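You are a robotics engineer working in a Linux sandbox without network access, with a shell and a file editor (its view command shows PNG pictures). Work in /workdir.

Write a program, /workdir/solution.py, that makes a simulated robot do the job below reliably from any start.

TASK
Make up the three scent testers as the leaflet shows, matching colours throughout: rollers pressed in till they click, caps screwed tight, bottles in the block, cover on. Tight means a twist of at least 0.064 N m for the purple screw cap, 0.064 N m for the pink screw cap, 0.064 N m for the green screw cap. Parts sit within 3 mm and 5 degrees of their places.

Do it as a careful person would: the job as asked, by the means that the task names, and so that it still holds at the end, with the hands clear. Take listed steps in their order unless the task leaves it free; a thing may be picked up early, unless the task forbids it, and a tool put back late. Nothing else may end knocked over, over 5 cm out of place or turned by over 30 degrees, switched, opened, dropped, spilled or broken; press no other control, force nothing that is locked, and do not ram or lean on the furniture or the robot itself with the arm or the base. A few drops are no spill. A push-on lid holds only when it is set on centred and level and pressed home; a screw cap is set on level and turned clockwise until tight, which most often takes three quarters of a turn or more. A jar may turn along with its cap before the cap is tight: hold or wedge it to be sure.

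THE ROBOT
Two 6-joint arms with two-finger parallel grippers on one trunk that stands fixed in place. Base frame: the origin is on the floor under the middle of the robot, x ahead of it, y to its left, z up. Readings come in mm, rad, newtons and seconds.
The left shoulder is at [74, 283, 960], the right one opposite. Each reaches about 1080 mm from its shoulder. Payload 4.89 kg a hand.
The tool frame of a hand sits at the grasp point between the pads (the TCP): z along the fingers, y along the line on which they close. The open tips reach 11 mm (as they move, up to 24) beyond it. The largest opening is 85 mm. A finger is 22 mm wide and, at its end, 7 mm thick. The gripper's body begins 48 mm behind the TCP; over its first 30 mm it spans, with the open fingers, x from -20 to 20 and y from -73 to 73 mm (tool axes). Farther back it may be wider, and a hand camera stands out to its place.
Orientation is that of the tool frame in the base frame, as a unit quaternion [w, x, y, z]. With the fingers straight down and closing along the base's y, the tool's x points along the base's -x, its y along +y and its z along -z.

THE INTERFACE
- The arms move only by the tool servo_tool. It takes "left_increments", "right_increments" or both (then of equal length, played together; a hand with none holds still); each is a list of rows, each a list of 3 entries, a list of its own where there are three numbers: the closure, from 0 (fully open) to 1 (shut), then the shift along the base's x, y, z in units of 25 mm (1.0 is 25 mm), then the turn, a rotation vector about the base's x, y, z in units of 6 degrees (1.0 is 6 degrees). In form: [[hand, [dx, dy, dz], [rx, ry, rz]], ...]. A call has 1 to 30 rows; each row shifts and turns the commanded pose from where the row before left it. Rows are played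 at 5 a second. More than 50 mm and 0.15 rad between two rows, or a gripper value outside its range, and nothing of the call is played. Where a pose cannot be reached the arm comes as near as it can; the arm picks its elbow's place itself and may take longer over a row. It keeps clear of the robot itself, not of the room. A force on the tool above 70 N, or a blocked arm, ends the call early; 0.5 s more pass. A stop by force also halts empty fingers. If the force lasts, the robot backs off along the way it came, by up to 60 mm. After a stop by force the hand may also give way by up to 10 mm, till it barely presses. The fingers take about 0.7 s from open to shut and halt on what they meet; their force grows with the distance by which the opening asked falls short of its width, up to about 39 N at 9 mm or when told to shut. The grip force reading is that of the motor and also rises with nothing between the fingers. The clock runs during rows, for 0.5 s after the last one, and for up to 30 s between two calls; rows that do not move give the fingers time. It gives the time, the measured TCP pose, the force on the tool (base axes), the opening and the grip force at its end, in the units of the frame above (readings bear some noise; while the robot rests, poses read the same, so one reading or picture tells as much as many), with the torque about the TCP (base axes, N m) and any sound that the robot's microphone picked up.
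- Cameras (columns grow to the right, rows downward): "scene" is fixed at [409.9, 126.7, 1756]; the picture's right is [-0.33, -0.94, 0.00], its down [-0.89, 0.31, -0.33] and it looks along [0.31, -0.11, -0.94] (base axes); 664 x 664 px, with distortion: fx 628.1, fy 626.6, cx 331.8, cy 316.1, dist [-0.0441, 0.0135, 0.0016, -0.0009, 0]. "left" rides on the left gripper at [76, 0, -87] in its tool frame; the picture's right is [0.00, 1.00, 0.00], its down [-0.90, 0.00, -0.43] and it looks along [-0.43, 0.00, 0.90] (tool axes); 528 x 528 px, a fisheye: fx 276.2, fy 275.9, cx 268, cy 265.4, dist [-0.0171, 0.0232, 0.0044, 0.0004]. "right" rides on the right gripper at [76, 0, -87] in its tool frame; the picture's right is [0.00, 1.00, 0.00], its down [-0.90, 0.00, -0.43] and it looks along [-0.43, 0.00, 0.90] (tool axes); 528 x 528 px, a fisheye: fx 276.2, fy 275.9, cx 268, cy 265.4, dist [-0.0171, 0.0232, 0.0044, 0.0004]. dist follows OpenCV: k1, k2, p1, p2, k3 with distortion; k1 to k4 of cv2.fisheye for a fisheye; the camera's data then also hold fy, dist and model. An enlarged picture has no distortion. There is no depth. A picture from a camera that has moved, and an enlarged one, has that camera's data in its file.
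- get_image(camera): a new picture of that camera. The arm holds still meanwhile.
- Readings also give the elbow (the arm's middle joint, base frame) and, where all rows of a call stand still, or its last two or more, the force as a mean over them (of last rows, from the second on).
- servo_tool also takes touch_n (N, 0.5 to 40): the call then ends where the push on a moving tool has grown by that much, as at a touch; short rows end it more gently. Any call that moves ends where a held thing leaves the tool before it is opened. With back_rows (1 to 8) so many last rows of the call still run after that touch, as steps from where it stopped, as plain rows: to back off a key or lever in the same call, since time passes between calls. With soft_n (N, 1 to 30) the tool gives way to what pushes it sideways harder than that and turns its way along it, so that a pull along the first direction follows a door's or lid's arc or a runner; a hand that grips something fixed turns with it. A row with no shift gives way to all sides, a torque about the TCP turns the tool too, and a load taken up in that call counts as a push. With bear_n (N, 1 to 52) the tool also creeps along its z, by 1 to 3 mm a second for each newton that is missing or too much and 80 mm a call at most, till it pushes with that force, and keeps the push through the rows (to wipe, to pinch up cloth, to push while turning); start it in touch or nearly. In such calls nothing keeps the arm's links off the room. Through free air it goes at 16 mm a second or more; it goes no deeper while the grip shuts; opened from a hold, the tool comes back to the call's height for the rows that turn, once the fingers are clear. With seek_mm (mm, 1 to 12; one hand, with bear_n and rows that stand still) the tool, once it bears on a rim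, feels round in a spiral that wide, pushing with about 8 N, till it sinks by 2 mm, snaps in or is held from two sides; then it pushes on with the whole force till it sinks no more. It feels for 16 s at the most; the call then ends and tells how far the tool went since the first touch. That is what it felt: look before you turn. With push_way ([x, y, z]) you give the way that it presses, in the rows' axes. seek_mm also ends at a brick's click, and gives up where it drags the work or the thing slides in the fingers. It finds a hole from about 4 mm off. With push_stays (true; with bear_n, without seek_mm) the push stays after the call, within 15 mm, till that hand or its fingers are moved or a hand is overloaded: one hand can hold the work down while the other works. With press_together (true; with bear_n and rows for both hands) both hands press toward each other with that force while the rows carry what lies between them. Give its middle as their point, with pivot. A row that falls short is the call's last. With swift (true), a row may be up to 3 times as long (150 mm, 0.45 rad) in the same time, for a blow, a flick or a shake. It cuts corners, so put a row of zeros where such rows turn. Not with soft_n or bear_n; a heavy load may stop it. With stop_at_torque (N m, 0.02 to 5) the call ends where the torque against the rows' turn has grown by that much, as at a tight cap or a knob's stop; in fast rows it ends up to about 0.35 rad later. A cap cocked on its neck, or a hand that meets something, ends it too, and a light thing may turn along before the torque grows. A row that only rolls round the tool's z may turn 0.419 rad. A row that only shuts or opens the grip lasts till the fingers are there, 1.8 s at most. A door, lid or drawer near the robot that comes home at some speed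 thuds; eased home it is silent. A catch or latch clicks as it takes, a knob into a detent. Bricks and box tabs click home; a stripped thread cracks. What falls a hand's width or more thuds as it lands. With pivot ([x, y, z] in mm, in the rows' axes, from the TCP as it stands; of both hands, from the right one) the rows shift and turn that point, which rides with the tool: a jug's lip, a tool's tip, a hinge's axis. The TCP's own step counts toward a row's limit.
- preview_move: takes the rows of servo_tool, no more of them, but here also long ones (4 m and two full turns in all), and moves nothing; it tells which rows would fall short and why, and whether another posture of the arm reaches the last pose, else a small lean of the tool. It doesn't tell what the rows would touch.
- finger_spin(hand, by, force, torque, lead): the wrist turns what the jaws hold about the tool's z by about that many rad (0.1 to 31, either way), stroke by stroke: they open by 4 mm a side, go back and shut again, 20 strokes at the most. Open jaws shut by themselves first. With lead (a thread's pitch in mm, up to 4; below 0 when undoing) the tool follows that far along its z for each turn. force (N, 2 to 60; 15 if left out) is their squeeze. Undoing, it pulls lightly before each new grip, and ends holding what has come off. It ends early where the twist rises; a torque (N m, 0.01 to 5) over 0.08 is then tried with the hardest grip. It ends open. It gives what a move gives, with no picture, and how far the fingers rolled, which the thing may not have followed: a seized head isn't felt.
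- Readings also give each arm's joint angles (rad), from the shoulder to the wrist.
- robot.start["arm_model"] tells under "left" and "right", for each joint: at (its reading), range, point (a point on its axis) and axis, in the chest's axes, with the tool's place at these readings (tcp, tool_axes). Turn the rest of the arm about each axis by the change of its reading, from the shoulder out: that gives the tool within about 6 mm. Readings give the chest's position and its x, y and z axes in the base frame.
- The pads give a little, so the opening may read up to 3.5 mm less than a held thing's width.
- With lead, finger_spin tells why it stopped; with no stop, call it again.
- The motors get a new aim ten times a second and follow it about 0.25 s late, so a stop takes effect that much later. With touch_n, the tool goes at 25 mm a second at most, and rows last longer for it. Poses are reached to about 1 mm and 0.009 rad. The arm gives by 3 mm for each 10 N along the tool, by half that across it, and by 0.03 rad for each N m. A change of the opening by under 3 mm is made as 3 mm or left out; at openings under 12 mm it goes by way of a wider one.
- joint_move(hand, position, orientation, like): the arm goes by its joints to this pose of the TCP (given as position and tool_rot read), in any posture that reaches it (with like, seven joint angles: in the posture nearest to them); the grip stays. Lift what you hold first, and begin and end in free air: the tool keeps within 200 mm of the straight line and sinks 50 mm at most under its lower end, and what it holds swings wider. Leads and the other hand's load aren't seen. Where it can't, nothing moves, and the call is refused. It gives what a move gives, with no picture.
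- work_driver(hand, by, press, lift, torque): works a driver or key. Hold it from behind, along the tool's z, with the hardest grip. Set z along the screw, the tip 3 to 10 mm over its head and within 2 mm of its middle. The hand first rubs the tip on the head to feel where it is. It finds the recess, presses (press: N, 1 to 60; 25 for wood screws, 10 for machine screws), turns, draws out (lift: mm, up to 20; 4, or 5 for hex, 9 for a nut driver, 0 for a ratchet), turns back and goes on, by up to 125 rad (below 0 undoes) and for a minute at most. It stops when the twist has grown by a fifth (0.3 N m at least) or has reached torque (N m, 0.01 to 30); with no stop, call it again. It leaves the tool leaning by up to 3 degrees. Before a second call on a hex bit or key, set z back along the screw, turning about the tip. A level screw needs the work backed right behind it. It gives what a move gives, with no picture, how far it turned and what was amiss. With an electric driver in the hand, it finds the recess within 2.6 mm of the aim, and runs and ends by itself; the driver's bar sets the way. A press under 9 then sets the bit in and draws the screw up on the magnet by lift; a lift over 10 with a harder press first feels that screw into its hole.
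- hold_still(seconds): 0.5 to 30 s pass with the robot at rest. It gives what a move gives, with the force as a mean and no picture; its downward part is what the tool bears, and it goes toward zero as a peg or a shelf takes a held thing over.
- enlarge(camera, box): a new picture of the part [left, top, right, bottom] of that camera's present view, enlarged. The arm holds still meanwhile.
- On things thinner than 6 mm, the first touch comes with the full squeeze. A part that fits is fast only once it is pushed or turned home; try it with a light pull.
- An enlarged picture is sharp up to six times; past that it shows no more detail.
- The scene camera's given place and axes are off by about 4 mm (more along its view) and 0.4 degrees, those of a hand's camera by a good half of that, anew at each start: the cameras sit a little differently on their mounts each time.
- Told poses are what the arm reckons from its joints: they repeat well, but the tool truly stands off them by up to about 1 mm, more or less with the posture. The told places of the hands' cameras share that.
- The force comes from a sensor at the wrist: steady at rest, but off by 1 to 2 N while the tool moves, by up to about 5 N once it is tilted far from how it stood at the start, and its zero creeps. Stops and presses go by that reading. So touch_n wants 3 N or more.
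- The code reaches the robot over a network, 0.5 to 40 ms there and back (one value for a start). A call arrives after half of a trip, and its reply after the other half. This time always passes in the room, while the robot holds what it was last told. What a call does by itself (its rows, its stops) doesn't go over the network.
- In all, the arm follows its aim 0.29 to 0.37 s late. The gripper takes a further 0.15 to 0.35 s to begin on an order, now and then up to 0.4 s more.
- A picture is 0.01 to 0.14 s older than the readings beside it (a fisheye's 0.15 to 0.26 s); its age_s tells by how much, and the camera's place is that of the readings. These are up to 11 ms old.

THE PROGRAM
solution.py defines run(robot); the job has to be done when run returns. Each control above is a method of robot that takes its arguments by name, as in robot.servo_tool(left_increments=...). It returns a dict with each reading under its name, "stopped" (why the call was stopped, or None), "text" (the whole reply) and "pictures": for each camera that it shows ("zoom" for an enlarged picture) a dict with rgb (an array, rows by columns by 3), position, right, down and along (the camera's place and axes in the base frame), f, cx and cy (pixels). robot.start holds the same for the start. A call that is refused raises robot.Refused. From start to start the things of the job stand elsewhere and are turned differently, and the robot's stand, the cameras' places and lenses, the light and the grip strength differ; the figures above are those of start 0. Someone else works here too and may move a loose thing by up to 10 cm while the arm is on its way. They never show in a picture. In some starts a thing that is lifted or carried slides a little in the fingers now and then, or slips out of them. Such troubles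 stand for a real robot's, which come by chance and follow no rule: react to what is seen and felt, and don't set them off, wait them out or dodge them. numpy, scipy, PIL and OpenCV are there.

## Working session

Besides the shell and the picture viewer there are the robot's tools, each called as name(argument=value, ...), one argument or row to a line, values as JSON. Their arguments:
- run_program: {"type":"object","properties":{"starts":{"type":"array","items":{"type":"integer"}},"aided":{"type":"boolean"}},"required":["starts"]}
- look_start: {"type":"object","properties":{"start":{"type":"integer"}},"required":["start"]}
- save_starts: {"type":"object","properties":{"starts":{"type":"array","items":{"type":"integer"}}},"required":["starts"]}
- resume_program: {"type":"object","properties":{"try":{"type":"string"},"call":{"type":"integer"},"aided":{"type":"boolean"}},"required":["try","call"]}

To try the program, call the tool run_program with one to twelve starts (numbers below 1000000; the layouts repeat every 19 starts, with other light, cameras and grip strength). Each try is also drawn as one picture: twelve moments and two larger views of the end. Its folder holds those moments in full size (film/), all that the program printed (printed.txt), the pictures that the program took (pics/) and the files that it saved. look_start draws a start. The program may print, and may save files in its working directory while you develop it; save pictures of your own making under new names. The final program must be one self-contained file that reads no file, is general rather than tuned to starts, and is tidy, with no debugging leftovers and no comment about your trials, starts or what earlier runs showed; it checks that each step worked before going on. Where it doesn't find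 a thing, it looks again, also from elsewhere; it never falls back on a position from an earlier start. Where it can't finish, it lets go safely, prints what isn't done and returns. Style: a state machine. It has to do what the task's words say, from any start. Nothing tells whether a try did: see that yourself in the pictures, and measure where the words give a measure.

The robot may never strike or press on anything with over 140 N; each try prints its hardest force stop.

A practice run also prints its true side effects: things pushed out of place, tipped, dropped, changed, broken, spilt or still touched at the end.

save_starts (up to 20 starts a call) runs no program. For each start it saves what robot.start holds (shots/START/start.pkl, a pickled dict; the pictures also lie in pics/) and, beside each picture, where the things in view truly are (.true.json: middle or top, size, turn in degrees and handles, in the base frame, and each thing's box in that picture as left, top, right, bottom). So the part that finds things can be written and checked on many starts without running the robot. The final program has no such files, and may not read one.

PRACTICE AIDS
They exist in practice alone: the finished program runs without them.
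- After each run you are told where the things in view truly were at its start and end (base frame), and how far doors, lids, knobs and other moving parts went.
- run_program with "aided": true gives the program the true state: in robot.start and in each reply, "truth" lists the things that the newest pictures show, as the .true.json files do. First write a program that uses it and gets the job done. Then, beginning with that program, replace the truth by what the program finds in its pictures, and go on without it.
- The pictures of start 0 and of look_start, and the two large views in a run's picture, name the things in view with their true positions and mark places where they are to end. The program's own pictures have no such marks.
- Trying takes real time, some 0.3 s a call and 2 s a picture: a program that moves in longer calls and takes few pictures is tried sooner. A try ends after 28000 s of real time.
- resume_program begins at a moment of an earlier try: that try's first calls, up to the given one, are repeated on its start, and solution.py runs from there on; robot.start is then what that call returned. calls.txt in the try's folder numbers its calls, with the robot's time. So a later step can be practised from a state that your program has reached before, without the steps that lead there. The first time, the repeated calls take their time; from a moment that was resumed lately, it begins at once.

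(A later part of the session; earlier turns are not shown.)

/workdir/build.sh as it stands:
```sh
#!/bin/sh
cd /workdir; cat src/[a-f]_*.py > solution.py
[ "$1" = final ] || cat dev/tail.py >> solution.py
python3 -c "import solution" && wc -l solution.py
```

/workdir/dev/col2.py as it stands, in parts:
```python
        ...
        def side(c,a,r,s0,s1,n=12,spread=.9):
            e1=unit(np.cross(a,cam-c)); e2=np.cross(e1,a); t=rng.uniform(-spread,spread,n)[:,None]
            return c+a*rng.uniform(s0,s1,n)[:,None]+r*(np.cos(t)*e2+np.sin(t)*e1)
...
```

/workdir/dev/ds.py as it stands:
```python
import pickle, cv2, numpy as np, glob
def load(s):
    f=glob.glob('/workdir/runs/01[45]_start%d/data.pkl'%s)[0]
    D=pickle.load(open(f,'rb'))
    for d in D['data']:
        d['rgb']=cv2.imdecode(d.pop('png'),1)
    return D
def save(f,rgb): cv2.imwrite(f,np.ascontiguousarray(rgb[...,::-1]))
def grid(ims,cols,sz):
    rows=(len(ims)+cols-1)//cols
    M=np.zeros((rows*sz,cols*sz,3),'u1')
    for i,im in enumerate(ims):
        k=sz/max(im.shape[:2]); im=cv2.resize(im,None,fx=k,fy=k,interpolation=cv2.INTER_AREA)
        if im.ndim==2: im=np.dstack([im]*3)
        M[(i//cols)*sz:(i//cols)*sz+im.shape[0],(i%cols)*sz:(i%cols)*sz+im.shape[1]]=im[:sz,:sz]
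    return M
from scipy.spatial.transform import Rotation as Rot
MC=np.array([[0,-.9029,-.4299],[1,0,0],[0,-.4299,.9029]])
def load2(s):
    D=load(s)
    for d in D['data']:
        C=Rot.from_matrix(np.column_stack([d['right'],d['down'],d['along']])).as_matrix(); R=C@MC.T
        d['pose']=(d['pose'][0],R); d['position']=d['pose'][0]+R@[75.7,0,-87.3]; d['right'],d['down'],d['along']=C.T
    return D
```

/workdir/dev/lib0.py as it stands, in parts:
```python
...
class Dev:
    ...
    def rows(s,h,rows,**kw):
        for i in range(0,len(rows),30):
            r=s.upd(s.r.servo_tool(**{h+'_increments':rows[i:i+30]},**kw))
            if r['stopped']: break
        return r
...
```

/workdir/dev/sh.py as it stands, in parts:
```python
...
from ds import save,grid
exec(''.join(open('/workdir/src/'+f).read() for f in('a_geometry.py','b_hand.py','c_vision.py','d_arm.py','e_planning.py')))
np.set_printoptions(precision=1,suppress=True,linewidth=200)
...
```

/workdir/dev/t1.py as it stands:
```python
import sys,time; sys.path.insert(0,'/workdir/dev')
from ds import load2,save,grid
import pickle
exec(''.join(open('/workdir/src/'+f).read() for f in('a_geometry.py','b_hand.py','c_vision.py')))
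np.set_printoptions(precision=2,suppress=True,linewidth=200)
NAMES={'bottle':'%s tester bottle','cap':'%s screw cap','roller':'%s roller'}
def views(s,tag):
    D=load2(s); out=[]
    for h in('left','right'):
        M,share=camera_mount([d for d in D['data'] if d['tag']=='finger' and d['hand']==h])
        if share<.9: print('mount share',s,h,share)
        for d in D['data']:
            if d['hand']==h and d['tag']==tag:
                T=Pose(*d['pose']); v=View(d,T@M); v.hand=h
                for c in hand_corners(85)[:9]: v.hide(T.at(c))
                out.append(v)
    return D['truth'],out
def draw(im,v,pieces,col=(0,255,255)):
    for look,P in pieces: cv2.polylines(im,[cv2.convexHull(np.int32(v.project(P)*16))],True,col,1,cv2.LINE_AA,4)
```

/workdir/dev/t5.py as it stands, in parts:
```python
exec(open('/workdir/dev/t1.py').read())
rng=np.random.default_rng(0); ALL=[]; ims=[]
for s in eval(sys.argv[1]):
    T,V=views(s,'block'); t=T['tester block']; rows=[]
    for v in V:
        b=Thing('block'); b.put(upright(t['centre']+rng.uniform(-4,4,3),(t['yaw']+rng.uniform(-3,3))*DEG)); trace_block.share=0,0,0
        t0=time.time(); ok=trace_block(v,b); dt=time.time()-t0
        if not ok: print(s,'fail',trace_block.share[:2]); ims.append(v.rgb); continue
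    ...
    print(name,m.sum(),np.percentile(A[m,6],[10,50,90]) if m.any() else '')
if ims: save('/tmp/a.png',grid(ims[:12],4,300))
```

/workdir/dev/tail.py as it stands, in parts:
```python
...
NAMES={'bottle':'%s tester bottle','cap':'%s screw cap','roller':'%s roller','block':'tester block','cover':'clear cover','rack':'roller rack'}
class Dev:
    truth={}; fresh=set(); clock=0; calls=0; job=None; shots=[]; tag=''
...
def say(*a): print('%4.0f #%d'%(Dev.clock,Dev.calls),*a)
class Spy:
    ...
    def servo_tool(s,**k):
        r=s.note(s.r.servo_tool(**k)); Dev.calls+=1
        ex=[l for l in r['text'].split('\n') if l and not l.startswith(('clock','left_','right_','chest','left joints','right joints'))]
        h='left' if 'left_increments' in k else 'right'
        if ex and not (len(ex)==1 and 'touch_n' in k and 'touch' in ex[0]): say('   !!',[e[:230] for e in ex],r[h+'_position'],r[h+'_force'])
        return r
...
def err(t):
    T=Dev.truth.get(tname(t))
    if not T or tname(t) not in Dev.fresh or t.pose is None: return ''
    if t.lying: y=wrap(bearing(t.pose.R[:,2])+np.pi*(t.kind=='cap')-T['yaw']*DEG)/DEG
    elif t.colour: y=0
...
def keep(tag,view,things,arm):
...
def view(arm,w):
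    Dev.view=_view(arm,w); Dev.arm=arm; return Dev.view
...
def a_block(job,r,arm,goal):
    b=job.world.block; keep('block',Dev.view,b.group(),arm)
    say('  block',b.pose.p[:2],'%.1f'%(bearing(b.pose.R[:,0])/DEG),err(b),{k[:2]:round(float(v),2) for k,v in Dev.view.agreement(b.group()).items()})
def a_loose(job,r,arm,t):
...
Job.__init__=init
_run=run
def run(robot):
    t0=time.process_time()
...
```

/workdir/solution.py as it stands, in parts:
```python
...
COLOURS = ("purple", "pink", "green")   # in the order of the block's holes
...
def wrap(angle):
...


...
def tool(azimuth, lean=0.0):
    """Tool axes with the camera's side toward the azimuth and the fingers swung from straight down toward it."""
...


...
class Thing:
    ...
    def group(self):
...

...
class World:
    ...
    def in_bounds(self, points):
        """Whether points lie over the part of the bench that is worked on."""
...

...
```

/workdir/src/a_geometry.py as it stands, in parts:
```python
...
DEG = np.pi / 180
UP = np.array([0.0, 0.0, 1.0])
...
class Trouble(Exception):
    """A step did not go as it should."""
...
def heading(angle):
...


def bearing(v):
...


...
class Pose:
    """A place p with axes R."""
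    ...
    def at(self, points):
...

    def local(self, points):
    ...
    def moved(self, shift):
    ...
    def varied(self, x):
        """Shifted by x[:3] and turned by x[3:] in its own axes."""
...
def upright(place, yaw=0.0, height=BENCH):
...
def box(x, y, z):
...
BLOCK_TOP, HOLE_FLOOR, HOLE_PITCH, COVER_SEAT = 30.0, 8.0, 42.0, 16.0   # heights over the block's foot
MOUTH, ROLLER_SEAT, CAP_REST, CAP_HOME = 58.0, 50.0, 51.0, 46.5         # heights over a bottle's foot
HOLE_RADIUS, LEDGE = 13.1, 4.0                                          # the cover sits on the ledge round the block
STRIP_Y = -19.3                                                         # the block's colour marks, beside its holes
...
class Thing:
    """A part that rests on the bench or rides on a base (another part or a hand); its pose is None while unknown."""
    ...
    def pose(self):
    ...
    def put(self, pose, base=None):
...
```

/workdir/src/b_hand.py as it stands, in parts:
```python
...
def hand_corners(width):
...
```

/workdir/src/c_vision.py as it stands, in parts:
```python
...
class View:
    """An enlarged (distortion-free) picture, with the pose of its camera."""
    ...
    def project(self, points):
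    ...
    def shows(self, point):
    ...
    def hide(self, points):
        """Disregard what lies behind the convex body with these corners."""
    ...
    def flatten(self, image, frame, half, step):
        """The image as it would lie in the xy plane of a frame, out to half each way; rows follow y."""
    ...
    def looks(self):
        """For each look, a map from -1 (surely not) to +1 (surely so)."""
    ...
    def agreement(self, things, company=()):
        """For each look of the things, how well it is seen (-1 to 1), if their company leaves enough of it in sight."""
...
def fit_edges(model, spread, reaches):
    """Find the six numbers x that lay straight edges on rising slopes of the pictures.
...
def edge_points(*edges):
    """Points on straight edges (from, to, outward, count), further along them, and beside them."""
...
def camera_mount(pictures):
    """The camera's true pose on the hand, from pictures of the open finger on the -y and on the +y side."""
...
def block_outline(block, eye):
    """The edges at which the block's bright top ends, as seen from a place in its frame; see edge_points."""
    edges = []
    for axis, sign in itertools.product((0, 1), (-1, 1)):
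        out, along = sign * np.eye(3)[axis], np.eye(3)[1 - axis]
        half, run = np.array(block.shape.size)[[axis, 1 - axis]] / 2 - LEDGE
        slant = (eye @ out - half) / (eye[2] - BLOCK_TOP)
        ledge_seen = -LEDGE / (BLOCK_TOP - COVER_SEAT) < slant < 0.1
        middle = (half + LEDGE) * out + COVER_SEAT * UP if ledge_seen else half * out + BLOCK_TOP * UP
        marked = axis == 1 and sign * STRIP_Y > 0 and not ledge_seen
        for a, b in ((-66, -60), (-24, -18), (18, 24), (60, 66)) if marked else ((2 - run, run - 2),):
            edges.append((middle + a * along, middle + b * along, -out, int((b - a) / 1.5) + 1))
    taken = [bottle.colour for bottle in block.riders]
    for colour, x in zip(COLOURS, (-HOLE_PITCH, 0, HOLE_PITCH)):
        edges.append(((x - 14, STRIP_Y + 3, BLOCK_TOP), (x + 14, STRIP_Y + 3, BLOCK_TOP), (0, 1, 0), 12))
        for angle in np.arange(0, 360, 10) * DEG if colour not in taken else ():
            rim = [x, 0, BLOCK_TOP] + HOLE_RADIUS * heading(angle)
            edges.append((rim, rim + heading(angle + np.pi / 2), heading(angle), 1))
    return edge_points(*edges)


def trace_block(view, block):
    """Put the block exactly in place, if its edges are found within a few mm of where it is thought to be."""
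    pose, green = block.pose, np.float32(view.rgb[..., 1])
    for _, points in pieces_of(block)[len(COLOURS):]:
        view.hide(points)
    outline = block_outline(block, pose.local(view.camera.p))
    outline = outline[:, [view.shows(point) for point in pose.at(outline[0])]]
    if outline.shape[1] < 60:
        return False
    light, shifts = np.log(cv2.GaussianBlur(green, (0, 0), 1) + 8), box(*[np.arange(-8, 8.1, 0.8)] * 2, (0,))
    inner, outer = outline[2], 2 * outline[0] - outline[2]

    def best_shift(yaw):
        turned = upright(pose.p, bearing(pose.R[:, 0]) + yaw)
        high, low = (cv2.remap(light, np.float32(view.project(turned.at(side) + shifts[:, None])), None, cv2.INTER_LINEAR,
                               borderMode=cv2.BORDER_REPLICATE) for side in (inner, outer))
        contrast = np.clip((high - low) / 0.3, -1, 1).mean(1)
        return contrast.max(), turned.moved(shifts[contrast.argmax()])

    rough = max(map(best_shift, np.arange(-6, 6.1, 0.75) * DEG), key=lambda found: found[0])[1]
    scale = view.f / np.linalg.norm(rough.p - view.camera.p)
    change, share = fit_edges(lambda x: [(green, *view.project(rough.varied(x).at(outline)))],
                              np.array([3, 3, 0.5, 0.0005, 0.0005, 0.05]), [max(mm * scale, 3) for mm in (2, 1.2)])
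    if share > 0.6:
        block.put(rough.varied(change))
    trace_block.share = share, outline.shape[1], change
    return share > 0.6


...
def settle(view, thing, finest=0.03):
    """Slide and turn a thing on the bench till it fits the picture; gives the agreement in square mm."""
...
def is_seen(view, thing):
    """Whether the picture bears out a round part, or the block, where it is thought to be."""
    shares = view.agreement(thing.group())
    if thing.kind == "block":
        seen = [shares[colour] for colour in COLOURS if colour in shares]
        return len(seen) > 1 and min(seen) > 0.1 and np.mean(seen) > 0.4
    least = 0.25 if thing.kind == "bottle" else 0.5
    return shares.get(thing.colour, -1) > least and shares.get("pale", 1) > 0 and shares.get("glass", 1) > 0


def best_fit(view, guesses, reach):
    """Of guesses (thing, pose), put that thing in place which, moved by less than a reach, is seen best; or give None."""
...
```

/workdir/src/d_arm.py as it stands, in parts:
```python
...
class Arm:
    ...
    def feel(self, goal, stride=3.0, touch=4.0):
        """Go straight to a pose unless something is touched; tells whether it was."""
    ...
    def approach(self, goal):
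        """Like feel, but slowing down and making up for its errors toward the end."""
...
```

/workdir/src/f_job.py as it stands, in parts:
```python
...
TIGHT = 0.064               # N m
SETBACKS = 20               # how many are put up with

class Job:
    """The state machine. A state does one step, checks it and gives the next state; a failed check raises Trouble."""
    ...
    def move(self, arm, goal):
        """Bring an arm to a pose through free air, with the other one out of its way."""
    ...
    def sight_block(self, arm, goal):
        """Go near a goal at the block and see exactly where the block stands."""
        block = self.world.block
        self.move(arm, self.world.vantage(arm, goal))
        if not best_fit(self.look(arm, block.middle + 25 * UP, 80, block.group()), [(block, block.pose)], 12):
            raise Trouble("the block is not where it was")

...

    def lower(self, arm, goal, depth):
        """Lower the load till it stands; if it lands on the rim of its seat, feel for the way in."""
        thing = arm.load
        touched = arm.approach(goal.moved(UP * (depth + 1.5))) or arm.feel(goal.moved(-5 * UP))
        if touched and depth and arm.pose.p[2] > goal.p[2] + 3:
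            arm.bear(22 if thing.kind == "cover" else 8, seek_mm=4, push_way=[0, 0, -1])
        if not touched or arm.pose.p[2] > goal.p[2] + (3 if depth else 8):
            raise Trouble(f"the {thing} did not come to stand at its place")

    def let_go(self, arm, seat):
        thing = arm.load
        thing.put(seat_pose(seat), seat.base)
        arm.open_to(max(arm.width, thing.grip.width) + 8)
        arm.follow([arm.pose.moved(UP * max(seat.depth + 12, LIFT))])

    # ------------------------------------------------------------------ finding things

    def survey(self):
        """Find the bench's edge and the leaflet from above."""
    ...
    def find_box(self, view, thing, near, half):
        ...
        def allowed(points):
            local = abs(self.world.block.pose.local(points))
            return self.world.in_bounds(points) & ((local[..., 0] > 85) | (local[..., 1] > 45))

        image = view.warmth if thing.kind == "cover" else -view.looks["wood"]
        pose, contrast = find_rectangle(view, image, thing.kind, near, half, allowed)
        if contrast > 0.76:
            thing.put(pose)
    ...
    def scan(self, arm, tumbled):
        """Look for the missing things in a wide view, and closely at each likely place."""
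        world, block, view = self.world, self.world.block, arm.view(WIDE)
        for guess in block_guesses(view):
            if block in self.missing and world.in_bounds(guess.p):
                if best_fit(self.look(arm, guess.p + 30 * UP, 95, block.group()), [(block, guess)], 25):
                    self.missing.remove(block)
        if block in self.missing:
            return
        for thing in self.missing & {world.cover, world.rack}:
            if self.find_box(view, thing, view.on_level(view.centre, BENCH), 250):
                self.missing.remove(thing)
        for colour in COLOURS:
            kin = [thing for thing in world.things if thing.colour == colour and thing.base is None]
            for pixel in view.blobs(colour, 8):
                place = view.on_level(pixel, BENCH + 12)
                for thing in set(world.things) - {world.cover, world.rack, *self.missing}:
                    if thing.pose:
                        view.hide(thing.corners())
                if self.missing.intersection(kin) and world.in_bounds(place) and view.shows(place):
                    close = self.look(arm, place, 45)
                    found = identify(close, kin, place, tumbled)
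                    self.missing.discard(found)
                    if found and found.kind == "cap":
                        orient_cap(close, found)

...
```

```bash
cd /workdir; cat > dev/t6.py <<'E'
exec(open('/workdir/dev/t1.py').read())
# geometry of the block from edges: per view free pose, then residuals along detailed classes
ALL=[]
for s in range(0,19,2):
    T,V=views(s,'block'); t=T['tester block']
    for v in V:
        b=Thing('block'); b.put(upright(t['centre'],t['yaw']*DEG))
        if not trace_block(v,b): continue
        if np.linalg.norm(v.camera.p-b.middle)>260: continue
        g=np.float32(v.rgb[...,1]); O=block_outline(b,b.pose.local(v.camera.p)); O=O[:,[v.shows(p) for p in b.pose.at(O[0])]]
        m=(O[0][:,2]>20)&(abs(O[0][:,1]+16.3)>.01); P=b.pose
        ch,sh=fit_edges(lambda x:[(g,*v.project(P.varied(x).at(O[:,m])))],np.array([3,3,3,.001,.001,.05]),(4,3)); P=P.varied(ch)
        fr=P@Pose(UP*30); flat=v.flatten(np.dstack([np.float32(v.rgb),v.clear]),fr,80,.1)
        ALL.append(np.concatenate([flat[...,:3]*flat[...,3:]/np.median(flat[900:980,200:1400,1]),flat[...,3:]],2)[450:1150])
M=sum(ALL); M=M[...,:3]/M[...,3:]; save('/tmp/a.png',np.uint8(np.clip(M*170,0,255)))
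def edges(p,x0):
    d=cv2.GaussianBlur(np.gradient(p)[None],(9,1),1.5)[0]; a=abs(d)
    return [(round(x0+.1*(i+.5*(a[i-1]-a[i+1])/(a[i-1]-2*a[i]+a[i+1])),2),int(d[i]*1000)) for i in range(1,len(d)-1) if a[i]>.008 and a[i]>=a[i-1] and a[i]>a[i+1]]
for x in(-42,-21,0,21,42): print('x',x,edges(M[:,800+x*10-8:800+x*10+8,1].mean(1),-35))
for y in(-19,0,18): print('y',y,edges(M[350+y*10-8:350+y*10+8,:,1].mean(0),-80))
E
OMP_NUM_THREADS=1 python3 dev/t6.py | sed 's/np.float[0-9]*//g'
```

```text
x -42 [((-23.01), 53), ((-21.59), -36), ((-15.64), 46), ((-13.1), -104), ((13.08), 90), ((22.99), -70)]
x -21 [((-23.02), 59), ((23.0), -72)]
x 0 [((-23.02), 59), ((-15.62), 15), ((-13.1), -105), ((13.08), 91), ((23.0), -69)]
x 21 [((-23.02), 58), ((23.0), -68)]
x 42 [((-23.01), 58), ((-21.59), -20), ((-15.65), 33), ((-13.09), -107), ((13.08), 93), ((23.01), -68)]
y -19 [((-68.01), 44), ((-58.19), -36), ((-26.18), 33), ((16.48), 8), ((26.17), -16), ((58.22), 23), ((68.02), -49)]
y 0 [((-68.04), 56), ((-55.09), -100), ((-29.0), 99), ((-13.06), -97), ((13.06), 92), ((28.97), -94), ((55.14), 90), ((68.06), -58)]
y 18 [((-68.03), 47), ((68.07), -66)]
```

View /tmp/a.png

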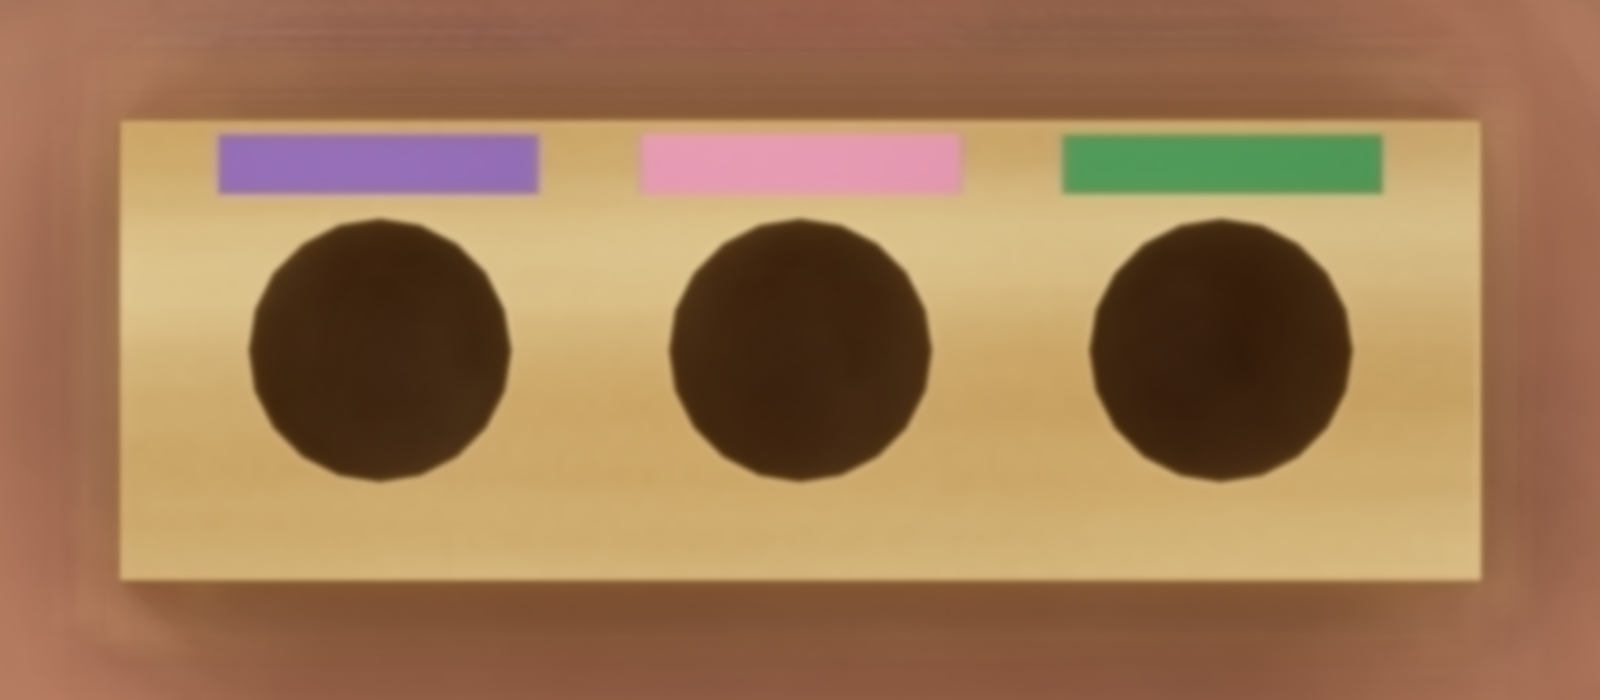

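```bash
cd /workdir; python3 - <<'E'
def sub(f,a,b):
    s=open(f).read(); assert s.count(a)==1,(f,a,s.count(a)); open(f,'w').write(s.replace(a,b))
C='src/c_vision.py'
sub(C,'''        marked = axis == 1 and sign * STRIP_Y > 0 and not ledge_seen
        for a, b in ((-66, -60), (-24, -18), (18, 24), (60, 66)) if marked else ((2 - run, run - 2),):
            edges.append((middle + a * along, middle + b * along, -out, int((b - a) / 1.5) + 1))
''','''        edges.append((middle - (run - 2) * along, middle + (run - 2) * along, -out, int(run * 1.3)))
''')
sub(C,'''        edges.append(((x - 14, STRIP_Y + 3, BLOCK_TOP), (x + 14, STRIP_Y + 3, BLOCK_TOP), (0, 1, 0), 12))
''','')
sub('src/a_geometry.py','13.1, 4.0 ','13.05, 4.0')
sub('src/a_geometry.py','-19.3 ','-18.6 ')
E
cat > dev/t7.py <<'E'
exec(open('/workdir/dev/t1.py').read())
# bundle adjustment of mount from fingers + block views
FO=edge_points(((9.5, 44, 9.85), (9.5, 47.8, 9.85), (0, 0, 1), 8),((-6, 42.66, 11), (6, 42.66, 11), (0, -1, 0), 14),((-11, 42.71, 4), (-11, 42.71, -22), (0, -1, 0), 24),((11, 49.27, 6.5), (11, 49.27, 3), (0, 1, 0), 6))
out=[]
for s in eval(sys.argv[1]):
    D=load2(s); t=D['truth']['tester block']
    for h in('left','right'):
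        F=[d for d in D['data'] if d['tag']=='finger' and d['hand']==h]; M,share=camera_mount(F); rows=[]
        for d in D['data']:
            if d['hand']==h and d['tag']=='block':
                T=Pose(*d['pose']); v=View(d,T@M)
                for c in hand_corners(85)[:9]: v.hide(T.at(c))
                b=Thing('block'); b.put(upright(t['centre'],t['yaw']*DEG))
                if trace_block(v,b): rows.append((T,b.pose.at(UP*30),bearing(b.pose.R[:,0]),v.camera))
        P=np.array([r[1] for r in rows]); y=np.array([r[2] for r in rows]); dist=[np.linalg.norm(r[3].p-r[1]) for r in rows]
        def res(x):
            N=M.varied(x); Q=np.array([(r[0]@N).at(r[3].local(r[1])) for r in rows]); e=Q-Q.mean(0)
            fing=box((0,),(-43,43),(5,)); return np.concatenate([(e/[.15,.15,.5]).ravel(),((N.at(M.local(fing))-fing)/[.1,.1,.3]).ravel(),x/[2,2,2,.005,.005,.005]])
        x=least_squares(res,np.zeros(6),x_scale=[1,1,1,.005,.005,.005]).x; r=res(x)[:3*len(rows)].reshape(-1,3)*[.15,.15,.5]
        print(s,h[0],'sd',P.std(0),'->',r.std(0),'z %.1f'%(P[:,2].mean()-780),'corr',x[:3],x[3:]/DEG,'yaw sd %.2f'%(y.std()/DEG),int(min(dist)),int(max(dist)))
E
OMP_NUM_THREADS=1 python3 dev/t7.py "range(12)"
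```

```text
0 l sd [0.57 0.56 0.36] -> [0.38 0.41 0.36] z -0.7 corr [-0.41 -0.46  0.06] [-0.19  0.19  0.09] yaw sd 0.43 196 279
0 r sd [0.37 1.22 0.67] -> [0.55 0.81 0.67] z 0.2 corr [ 0.73  0.47 -0.06] [ 0.2  -0.33 -0.14] yaw sd 0.33 200 285
1 l sd [0.33 0.52 0.5 ] -> [0.23 0.39 0.5 ] z -0.1 corr [-0.3  -0.32  0.07] [-0.15  0.14  0.06] yaw sd 0.13 198 283
1 r sd [0.2  1.17 1.28] -> [0.45 0.74 1.42] z -1.2 corr [ 0.48  0.68 -0.12] [ 0.32 -0.2  -0.09] yaw sd 0.17 200 301
2 l sd [0.24 0.05 0.2 ] -> [0.16 0.12 0.21] z -0.3 corr [-0.04 -0.09  0.03] [-0.05  0.02  0.01] yaw sd 0.15 197 281
2 r sd [0.48 0.26 0.41] -> [0.4  0.32 0.41] z -0.4 corr [ 0.18 -0.18  0.03] [-0.07 -0.06 -0.03] yaw sd 0.18 199 282
3 l sd [0.24 0.43 0.54] -> [0.14 0.36 0.52] z -0.7 corr [-0.09  0.19 -0.08] [0.11 0.02 0.02] yaw sd 0.31 201 283
3 r sd [0.15 0.56 0.15] -> [0.25 0.44 0.16] z 0.1 corr [ 0.17  0.31 -0.04] [ 0.13 -0.08 -0.04] yaw sd 0.22 193 278
4 l sd [0.4  0.59 0.47] -> [0.28 0.32 0.66] z -0.6 corr [-0.45 -0.11 -0.03] [-0.02  0.23  0.11] yaw sd 0.11 212 323
4 r sd [0.15 0.46 0.37] -> [0.16 0.43 0.33] z -0.6 corr [-0.1   0.19  0.01] [0.05 0.04 0.02] yaw sd 0.14 203 304
5 l sd [0.42 0.61 0.36] -> [0.39 0.53 0.37] z -0.9 corr [-0.4  -0.08  0.  ] [-0.02  0.16  0.08] yaw sd 0.26 201 286
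5 r sd [0.28 0.39 0.27] -> [0.13 0.27 0.27] z -1.1 corr [ 0.01 -0.2   0.08] [-0.13 -0.02 -0.01] yaw sd 0.26 197 278
6 l sd [0.2  0.38 0.96] -> [0.18 0.23 0.87] z 0.0 corr [-0.2   0.23 -0.07] [0.11 0.1  0.05] yaw sd 0.18 205 307
6 r sd [0.57 0.81 0.44] -> [0.56 0.7  0.54] z 0.4 corr [ 0.05  0.29 -0.05] [ 0.14 -0.07 -0.04] yaw sd 0.52 220 332
7 l sd [0.21 0.24 0.61] -> [0.04 0.16 0.61] z -1.0 corr [-0.14 -0.21  0.05] [-0.11  0.06  0.03] yaw sd 0.04 195 281
7 r sd [0.23 0.42 0.38] -> [0.11 0.17 0.4 ] z -0.4 corr [ 0.13 -0.29  0.1 ] [-0.16 -0.06 -0.04] yaw sd 0.11 196 278
8 l sd [0.25 0.26 0.25] -> [0.08 0.14 0.23] z -0.2 corr [-0.17  0.18 -0.03] [0.08 0.11 0.05] yaw sd 0.11 197 279
8 r sd [0.79 1.12 1.53] -> [0.71 0.75 1.87] z -0.7 corr [ 0.23  0.88 -0.12] [ 0.38 -0.12 -0.08] yaw sd 0.23 224 342
9 l sd [0.26 0.24 0.65] -> [0.19 0.22 0.65] z -0.2 corr [ 0.01 -0.28  0.02] [-0.11  0.    0.  ] yaw sd 0.06 196 279
9 r sd [0.39 0.44 0.44] -> [0.36 0.26 0.46] z -0.2 corr [ 0.25  0.12 -0.03] [ 0.05 -0.14 -0.07] yaw sd 0.15 217 327
10 l sd [0.27 0.06 0.39] -> [0.13 0.13 0.46] z -0.5 corr [-0.01  0.16 -0.05] [0.08 0.01 0.  ] yaw sd 0.14 206 309
10 r sd [0.29 0.54 0.78] -> [0.22 0.37 0.98] z 0.2 corr [ 0.31  0.13 -0.01] [ 0.04 -0.16 -0.08] yaw sd 0.10 214 326
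11 l sd [0.33 0.26 0.43] -> [0.21 0.16 0.44] z -0.6 corr [ 0.15 -0.08  0.04] [-0.06 -0.09 -0.05] yaw sd 0.18 208 288
11 r sd [0.55 1.29 0.67] -> [0.67 0.8  1.  ] z -1.2 corr [ 0.76  0.66 -0.11] [ 0.29 -0.31 -0.14] yaw sd 0.34 221 333
```

```bash
cd /workdir; python3 - <<'E'
def sub(f,a,b):
    s=open(f).read(); assert s.count(a)==1,(f,a,s.count(a)); open(f,'w').write(s.replace(a,b))
F='src/f_job.py'; C='src/c_vision.py'
sub(F,'if not best_fit(self.look(arm, block.middle + 25 * UP, 80, block.group()), [(block, block.pose)], 12):','if not trace_block(self.look(arm, block.middle + 15 * UP, 85, block.group()), block):')
sub(F,'''                if best_fit(self.look(arm, guess.p + 30 * UP, 95, block.group()), [(block, guess)], 25):
                    self.missing.remove(block)
''','''                close = self.look(arm, guess.p + 30 * UP, 100, block.group())
                block.put(guess)
                settle(close, block, 0.12)
                if trace_block(close, block):
                    self.missing.remove(block)
''')
sub(C,'''    """Whether the picture bears out a round part, or the block, where it is thought to be."""
    shares = view.agreement(thing.group())
    if thing.kind == "block":
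        seen = [shares[colour] for colour in COLOURS if colour in shares]
        return len(seen) > 1 and min(seen) > 0.1 and np.mean(seen) > 0.4
    least = 0.25 if thing.kind == "bottle" else 0.5
''','''    """Whether the picture bears out a round part where it is thought to be."""
    shares, least = view.agreement(thing.group()), 0.25 if thing.kind == "bottle" else 0.5
''')
sub(F,'''            local = abs(self.world.block.pose.local(points))
            return self.world.in_bounds(points) & ((local[..., 0] > 85) | (local[..., 1] > 45))

        image = view.warmth if thing.kind == "cover" else -view.looks["wood"]
''','''            local = abs(self.world.block.pose.local(points))
            fitting = cv2.remap(cv2.blur(view.looks[look], (25, 25)), np.float32(view.project(points)), None, cv2.INTER_LINEAR)
            return self.world.in_bounds(points) & ((local[..., 0] > 85) | (local[..., 1] > 45)) & (fitting > 0)

        look, image = ("bench", view.warmth) if thing.kind == "cover" else ("wood", -view.looks["wood"])
''')
sub('dev/tail.py',"err(b),{k[:2]:round(float(v),2) for k,v in Dev.view.agreement(b.group()).items()})","'z %.1f'%(b.pose.p[2]-750),err(b)[:-7],'%.2f %d'%trace_block.share[:2])")
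sub('dev/tail.py',"class Dev:","trace_block.share=0,0\nclass Dev:")
E
./build.sh; cat >> solution.py <<'E'
def choose(job):
    w=job.world
    if job.missing: return job.search
    b=w.block; P0=b.pose
    for arm in reversed(job.arms):
        base=np.array([60,420*arm.side]); v=P0.p[:2]-base; Q=base+v*min(1,845/np.linalg.norm(v))-[15,0]; az=bearing(v)+arm.side*.16+np.pi
        for z,angs in ((950,(110,0,-110)),(875,(-110,0,110))):
            for a in angs:
                job.move(arm,Pose([*Q,z],tool(az+a*DEG))); b.put(P0); view=job.look(arm,b.middle+15*UP,85,b.group()); keep('cal'+arm.name,view,[b],arm); ok=trace_block(view,b)
                print(arm.name,z,a,ok,np.array2string(b.pose.at(UP*30)-P0.at(UP*30),precision=2),'%.2f'%(wrap(bearing(b.pose.R[:,0])-bearing(P0.R[:,0]))/DEG))
    return job.finish
Job.choose=choose
E
```

```text
1676 solution.py
```

run_program(
  starts=[0,1,11],
  aided=true,
)

```text
start 0: the program ran to its end; ended at 122 s after 81 calls; force stops 0; side effects: none; picture: runs/017_start0/film.png
truly, at the start (base frame, mm): tester block middle [768.0, 46.0, 765.0], turned 59.0 degrees; purple tester bottle middle [671.0, 389.0, 779.0], turned -87.0 degrees; pink tester bottle middle [785.0, 154.0, 779.0], turned -106.0 degrees; green tester bottle middle [658.0, 206.0, 779.0], turned -92.0 degrees; clear cover middle [801.0, 406.0, 789.0], turned 117.0 degrees; purple roller middle [729.0, -212.0, 757.0], turned -8.0 degrees; purple screw cap middle [666.0, -214.0, 761.0], turned 5.0 degrees; pink roller middle [658.0, -169.0, 757.0], turned 93.0 degrees; pink screw cap middle [718.0, -128.0, 761.0], turned 33.0 degrees; green roller middle [693.0, -73.0, 757.0], turned -172.0 degrees; green screw cap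 middle [717.0, 219.0, 761.0], turned 112.0 degrees; roller rack middle [800.0, -140.0, 756.0], turned -90.0 degrees
truly, at the end (base frame, mm): tester block middle [768.0, 46.0, 765.0], turned 59.0 degrees; purple tester bottle middle [671.0, 389.0, 779.0], turned -87.0 degrees; pink tester bottle middle [785.0, 154.0, 779.0], turned -106.0 degrees; green tester bottle middle [658.0, 206.0, 779.0], turned -92.0 degrees; clear cover middle [801.0, 406.0, 789.0], turned 117.0 degrees; purple roller middle [729.0, -212.0, 757.0], turned -8.0 degrees; purple screw cap middle [666.0, -214.0, 761.0], turned 5.0 degrees; pink roller middle [658.0, -169.0, 757.0], turned 93.0 degrees; pink screw cap middle [718.0, -128.0, 761.0], turned 33.0 degrees; green roller middle [693.0, -73.0, 757.0], turned -172.0 degrees; green screw cap middle [717.0, 219.0, 761.0], turned 112.0 degrees
truly, parts that move: spray button slides from 0 (shut) to 4 (open) mm: -0 at the start, -0 to -0 on the way, -0 at the end
  21 #12 survey 571.0 [856.8  72.8 750. ]
  29 #19 calibrated [(array([-2.3, -2. ,  2.6]), array([ 0.1, -0.1,  0.2])), (array([ 0.8,  1.9, -1.4]), array([ 0.1, -0. ,  0.3]))]
  57 #54 searched; missing []
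       green cap err [-0.7  0.6  0.5] -180 tilt 90
right 950 110 True [ 0.31 -0.28  0.35] -0.09
right 950 0 True [ 0.75 -0.14  0.4 ] -0.05
right 950 -110 True [ 0.56 -0.43  0.55] -0.04
right 875 -110 True [ 0.73 -0.5   0.75] -0.03
right 875 0 True [ 0.7  -0.39  0.74] -0.06
right 875 110 True [ 0.54 -0.37  0.48] -0.07
left 950 110 True [ 0.08  0.39 -0.74] -0.08
left 950 0 True [ 0.04  0.19 -0.31] -0.00
left 950 -110 True [-0.16  0.08 -0.49] 0.02
left 875 -110 True [ 0.    0.07 -0.46] 0.05
left 875 0 True [ 0.32  0.05 -0.54] 0.04
left 875 110 True [ 0.24  0.15 -0.08] -0.05
Not done: cover, purple bottle, pink bottle, green bottle, purple roller, pink roller, green roller, purple cap, pink cap, green cap
 122 #81 cpu 9 {}

start 1: the program ran to its end; ended at 112 s after 65 calls; force stops 0; side effects: none; picture: runs/017_start1/film.png
truly, at the start (base frame, mm): tester block middle [824.0, 46.0, 765.0], turned -169.0 degrees; purple tester bottle middle [760.0, 145.0, 779.0], turned -144.0 degrees; pink tester bottle middle [862.0, 382.0, 779.0], turned 124.0 degrees; green tester bottle middle [762.0, -135.0, 779.0], turned -83.0 degrees; clear cover middle [789.0, 268.0, 789.0], turned -109.0 degrees; purple roller middle [803.0, -124.0, 757.0], turned -172.0 degrees; purple screw cap middle [794.0, -344.0, 761.0], turned -146.0 degrees; pink roller middle [878.0, -362.0, 757.0], turned -9.0 degrees; pink screw cap middle [813.0, -287.0, 761.0], turned -70.0 degrees; green roller middle [848.0, -98.0, 757.0], turned 167.0 degrees; green screw cap middle [881.0, -45.0, 761.0], turned 37.0 degrees; roller rack middle [900.0, -190.0, 756.0], turned -90.0 degrees
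truly, at the end (base frame, mm): tester block middle [824.0, 46.0, 765.0], turned -169.0 degrees; purple tester bottle middle [760.0, 145.0, 779.0], turned -144.0 degrees; pink tester bottle middle [862.0, 382.0, 779.0], turned 124.0 degrees; green tester bottle middle [762.0, -135.0, 779.0], turned -83.0 degrees; clear cover middle [789.0, 268.0, 789.0], turned -109.0 degrees; purple roller middle [803.0, -124.0, 757.0], turned -172.0 degrees; purple screw cap middle [794.0, -344.0, 761.0], turned -146.0 degrees; pink roller middle [878.0, -362.0, 757.0], turned -9.0 degrees; pink screw cap middle [813.0, -287.0, 761.0], turned -70.0 degrees; green roller middle [848.0, -98.0, 757.0], turned 167.0 degrees; green screw cap middle [881.0, -45.0, 761.0], turned 37.0 degrees
  22 #12 survey 667.0 [956.5  17.1 750. ]
  30 #19 calibrated [(array([0.8, 0.4, 1.2]), array([-0.2,  0. ,  0.2])), (array([-2.6, -1.1,  3.2]), array([-0.3,  0. , -0. ]))]
  49 #39 searched; missing []
       purple bottle err [ 0.2 -3.4  0. ] 0 tilt 0
       pink bottle err [1.1 3.5 0. ] 0 tilt 0
       green bottle err [-0.7 -3.8  0. ] 0 tilt 0
       purple cap err [-0.8 -0.1  0.5] 179 tilt 90
right 950 110 True [ 0.48  1.14 -1.28] -0.18
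right 950 0 True [ 1.91  1.15 -3.35] -0.22
right 950 -110 True [ 0.44  0.28 -0.95] -0.09
right 875 -110 True [ 0.48  0.27 -0.8 ] -0.09
right 875 0 True [ 0.54  0.38 -0.48] -0.11
right 875 110 True [ 0.58  0.62 -0.93] -0.16
left 950 110 True [-0.02 -0.16  0.25] -0.03
left 950 0 True [ 0.05  0.05 -0.59] -0.00
left 950 -110 True [ 0.15  0.34 -0.27] -0.05
left 875 -110 True [ 0.26  0.12 -0.04] -0.05
left 875 0 True [ 0.22  0.1  -0.05] -0.03
left 875 110 True [ 0.52  0.25 -0.39] -0.13
Not done: cover, purple bottle, pink bottle, green bottle, purple roller, pink roller, green roller, purple cap, pink cap, green cap
 112 #65 cpu 8 {}

start 11: the program ran to its end; ended at 109 s after 62 calls; force stops 0; side effects: none; picture: runs/017_start11/film.png
truly, at the start (base frame, mm): tester block middle [841.0, 126.0, 765.0], turned -65.0 degrees; purple tester bottle middle [748.0, 209.0, 779.0], turned -175.0 degrees; pink tester bottle middle [734.0, 322.0, 779.0], turned -141.0 degrees; green tester bottle middle [871.0, 520.0, 779.0], turned -45.0 degrees; clear cover middle [824.0, 307.0, 789.0], turned -89.0 degrees; purple roller middle [877.0, 14.0, 757.0], turned 71.0 degrees; purple screw cap middle [836.0, -105.0, 761.0], turned -27.0 degrees; pink roller middle [749.0, -226.0, 757.0], turned 178.0 degrees; pink screw cap middle [756.0, -143.0, 761.0], turned -18.0 degrees; green roller middle [797.0, -15.0, 757.0], turned -150.0 degrees; green screw cap middle [714.0, 28.0, 761.0], turned 118.0 degrees; roller rack middle [900.0, -90.0, 756.0], turned -90.0 degrees
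truly, at the end (base frame, mm): tester block middle [841.0, 126.0, 765.0], turned -65.0 degrees; purple tester bottle middle [748.0, 209.0, 779.0], turned -175.0 degrees; pink tester bottle middle [734.0, 322.0, 779.0], turned -141.0 degrees; green tester bottle middle [871.0, 520.0, 779.0], turned -45.0 degrees; clear cover middle [824.0, 307.0, 789.0], turned -89.0 degrees; purple roller middle [877.0, 14.0, 757.0], turned 71.0 degrees; purple screw cap middle [836.0, -105.0, 761.0], turned -27.0 degrees; pink roller middle [749.0, -226.0, 757.0], turned 178.0 degrees; pink screw cap middle [756.0, -143.0, 761.0], turned -18.0 degrees; green roller middle [797.0, -15.0, 757.0], turned -150.0 degrees; green screw cap middle [714.0, 28.0, 761.0], turned 118.0 degrees
truly, parts that move: spray button slides from 0 (shut) to 4 (open) mm: -0 at the start, -0 to -0 on the way, -0 at the end
  22 #12 survey 691.0 [941.9 108.9 750. ]
  31 #19 calibrated [(array([ 0.6,  2.4, -6.4]), array([-0.1, -0.1, -0.1])), (array([-0.7,  0.6, -1.7]), array([-0.2, -0.1, -0. ]))]
  46 #36 searched; missing []
       cover err [-1.7 -2.8  0. ] -1 tilt 0
right 950 110 True [-0.4   2.11  0.19] 0.13
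right 950 0 True [-0.33  2.61 -0.23] 0.27
right 950 -110 True [-0.34  2.17 -0.1 ] 0.20
right 875 -110 True [-0.49  2.65  0.34] 0.22
right 875 0 True [-0.4   2.45  0.38] 0.29
right 875 110 True [-0.32  2.44  0.27] 0.16
left 950 110 True [ 0.47  0.21 -0.09] -0.02
left 950 0 True [0.42 0.11 0.62] -0.01
left 950 -110 True [ 0.86 -0.05  0.26] -0.01
left 875 -110 True [0.46 0.4  0.28] -0.04
left 875 0 True [0.37 0.29 0.54] 0.01
left 875 110 True [0.57 0.02 0.41] 0.03
Not done: cover, purple bottle, pink bottle, green bottle, purple roller, pink roller, green roller, purple cap, pink cap, green cap
 109 #62 cpu 7 {}
```

```bash
cd /workdir; cat > dev/ed.py <<'E'
A,B,C,D,E,F=['/workdir/src/'+f for f in('a_geometry.py','b_hand.py','c_vision.py','d_arm.py','e_planning.py','f_job.py')]; T='/workdir/dev/tail.py'
def sub(f,a,b):
    s=open(f).read(); assert s.count(a)==1,(f,a,s.count(a)); open(f,'w').write(s.replace(a,b))
def between(f,a,b,new):
    s=open(f).read(); assert s.count(a)==1,(f,a,s.count(a)); i=s.index(a); j=s.index(b,i+1); open(f,'w').write(s[:i]+new+s[j:])
E
python3 - <<'E'
exec(open('/workdir/dev/ed.py').read())
sub(C,'np.array([3, 3, 0.5, 0.0005','np.array([3, 3, 0.25, 0.0005')
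between(F,'    def lower(self','    def let_go(','''    def lower(self, arm, goal, depth):
        """Lower the load till it stands; if it lands on the rim of its seat, lift it and try a little to the side."""
        thing = arm.load
        entered = 8 if not depth else 12 if thing.kind == "cover" else 3
        touched = arm.approach(goal.moved(UP * (depth + 2)))
        for aside in PROBES:
            if touched:
                arm.feel(Pose([*(goal.p + aside)[:2], arm.pose.p[2] + 5], goal.R), 3, 20)
            touched = arm.feel(goal.moved(aside - 5 * UP), 2.6, 6)
            if not touched:
                break
            if arm.pose.p[2] < goal.p[2] + entered:
                if thing.kind == "cover":
                    arm.feel(goal.moved(aside - 5 * UP), 2.6, 22)
                return
        raise Trouble(f"the {thing} did not come to stand at its place")

''')
sub(F,'SETBACKS = 20 ','PROBES = [far * heading(angle * DEG) for far, angles in ((0, [0]), (1.3, [0, 180, 60, 240, 120, 300]), (2.6, range(0, 360, 40)))\n          for angle in angles]   # where to try, round the place where a seat is seen\nSETBACKS = 20 ')
sub(T,"and not (len(ex)==1 and 'touch_n' in k and 'touch' in ex[0]): say('   !!',[e[:230] for e in ex],r[h+'_position'],r[h+'_force'])",": say('   !!',['touch' if 'as was asked' in e else e[:200] for e in ex],r[h+'_position'],r[h+'_force'])")
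sub(T,"_run=run\n","_run=run; SETBACKS=4\n")
E
./build.sh
```

```text
1686 solution.py
```

run_program(
  starts=[0],
  aided=true,
)

```text
start 0: the program ran to its end; ended at 909 s after 521 calls; force stops 0; side effects: none; picture: runs/018_start0/film.png
truly, at the start (base frame, mm): tester block middle [768.0, 46.0, 765.0], turned 59.0 degrees; purple tester bottle middle [671.0, 389.0, 779.0], turned -87.0 degrees; pink tester bottle middle [785.0, 154.0, 779.0], turned -106.0 degrees; green tester bottle middle [658.0, 206.0, 779.0], turned -92.0 degrees; clear cover middle [801.0, 406.0, 789.0], turned 117.0 degrees; purple roller middle [729.0, -212.0, 757.0], turned -8.0 degrees; purple screw cap middle [666.0, -214.0, 761.0], turned 5.0 degrees; pink roller middle [658.0, -169.0, 757.0], turned 93.0 degrees; pink screw cap middle [718.0, -128.0, 761.0], turned 33.0 degrees; green roller middle [693.0, -73.0, 757.0], turned -172.0 degrees; green screw cap middle [717.0, 219.0, 761.0], turned 112.0 degrees; roller rack middle [800.0, -140.0, 756.0], turned -90.0 degrees
truly, at the end (base frame, mm): tester block middle [768.0, 46.0, 765.0], turned 60.0 degrees; purple tester bottle middle [746.0, 10.0, 787.0], turned 115.0 degrees; pink tester bottle middle [768.0, 46.0, 787.0], turned 136.0 degrees; green tester bottle middle [789.0, 82.0, 787.0], turned 124.0 degrees; clear cover middle [769.0, 46.0, 805.0], turned -120.0 degrees; purple roller middle [746.0, 10.0, 820.0], turned 170.0 degrees; purple screw cap middle [746.0, 10.0, 820.0], turned -21.0 degrees; pink roller middle [768.0, 46.0, 820.0], turned -10.0 degrees; pink screw cap middle [768.0, 46.0, 820.0], turned -78.0 degrees; green roller middle [789.0, 82.0, 820.0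], turned -52.0 degrees; green screw cap middle [789.0, 82.0, 820.0], turned 128.0 degrees
truly, parts that move: spray button slides from 0 (shut) to 4 (open) mm: -0 at the start, -0 to -0 on the way, -0 at the end
 #401   grasp 22.7 [ 0.1  0.2 -0. ]
 701 #402    bore 4 z 848.1 [0.6 0.8 3.6] 0.0
 704 #404 SCREWED green cap [-0.   0.  46.6]
 704 #404 FETCH green bottle left 0 26 
 714 #408   block [767.5  46.8] 59.7 z -0.4 err [ 0.5  0.8 -0.4] -0 1.00 157
 722 #414   grasp 22.7 [-0.4  0.9  0.4]
 742 #422   grasp 24.8 [ 0.1 -0.5  0.1]
 756 #434   twist True [-0.02, 0.06, 0.07, 0.09, 0.08, 0.07, 0.09, 0.11, 0.11, 0.12, 0.12, 0.22]
 759 #436 TIGHTENED
 770 #439   block [767.4  46.6] 59.8 z -1.2 err [ 0.4  0.6 -1.2] -0 0.95 205
 772 #441   held err [-0.9  0.3 -0.4] 0 tilt 1 [-0.8 -1.7]
 776 #444    !! ['touch'] [788.5, 82.2, 867.7] [-0.6, 0.3, 0.4]
 779 #446    !! ['touch'] [790.5, 82.4, 868.7] [0.1, 0.6, 1.4]
 783 #448    !! ['touch'] [786.8, 82.1, 847.3] [-0.2, 0.9, 1.4]
 783 #448   lowered [-1.8 -0.7  0.6] F [-0.2  0.9  1.4]
 786 #450 FETCH cover left 0 25 
 792 #453   hover cover err [-0.1 -0.2 -0. ] -0 tilt 0 {} 
 799 #458   grasp 54.0 [-0.1 -0.9  0.1]
 806 #461   block [766.8  46.2] 59.8 z -1.0 err [-0.2  0.2 -1. ] -0 0.94 213
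 808 #463   held err [-0.7  0.4 -0.5] -0 tilt 1 
 815 #466    !! ['touch'] [766.6, 46.3, 857.0] [-0.4, 0.4, -0.7]
 818 #468    !! ['touch'] [768.8, 46.9, 858.4] [0.8, 0.5, 0.2]
 820 #470    !! ['touch'] [765.5, 47.0, 858.0] [0.0, -0.2, 1.5]
 823 #472    !! ['touch'] [767.8, 47.1, 853.4] [0.5, -0.7, -1.0]
 825 #473   lowered [1.1 0.8 1.8] F [-0.4  0.4  9.5]
 834 #478   block [761.   50.1] 59.4 z -0.6 err [-6.   4.1 -0.6] -1 0.90 161
 838 #481    !! ['touch'] [761.3, 49.6, 868.6] [-0.6, 0.2, 1.3]
 840 #482    bore 48 z 867.1 [-7.7  1.7 47.3] -0.01
 841 #483 PRESSED cover
Trouble: the left arm did not get through: it fell short
 856 #492 searched; missing []
       block err [-6.3  5.   0.8] -0 tilt 0
 865 #496   block [760.8  50.4] 59.5 z -0.6 err [-6.2  4.4 -0.6] -0 0.93 162
 870 #500    !! ['touch'] [760.2, 50.4, 867.4] [0.3, 0.6, 2.0]
 872 #501    bore 48 z 866.9 [-10.2   4.9  48. ] 0.01
 873 #502 PRESSED cover
Trouble: the left arm did not get through: it fell short
 889 #511 searched; missing []
       block err [-5.8  4.1  0.2] -0 tilt 0
 897 #515   block [761.2  50.2] 59.5 z -0.8 err [-6.8  4.2 -0.8] -1 0.95 162
 902 #518    !! ['touch'] [761.4, 50.1, 867.7] [0.0, 0.7, 1.3]
 904 #519    bore 48 z 867.0 [-10.4   5.2  47.5] 0.0
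 905 #520 PRESSED cover
Trouble: the left arm did not get through: it fell short
Not done: cover
 909 #521 cpu 25 {'the green cap lay otherwise than thought': 1, 'the left arm did not get through: it fell short': 3}
```

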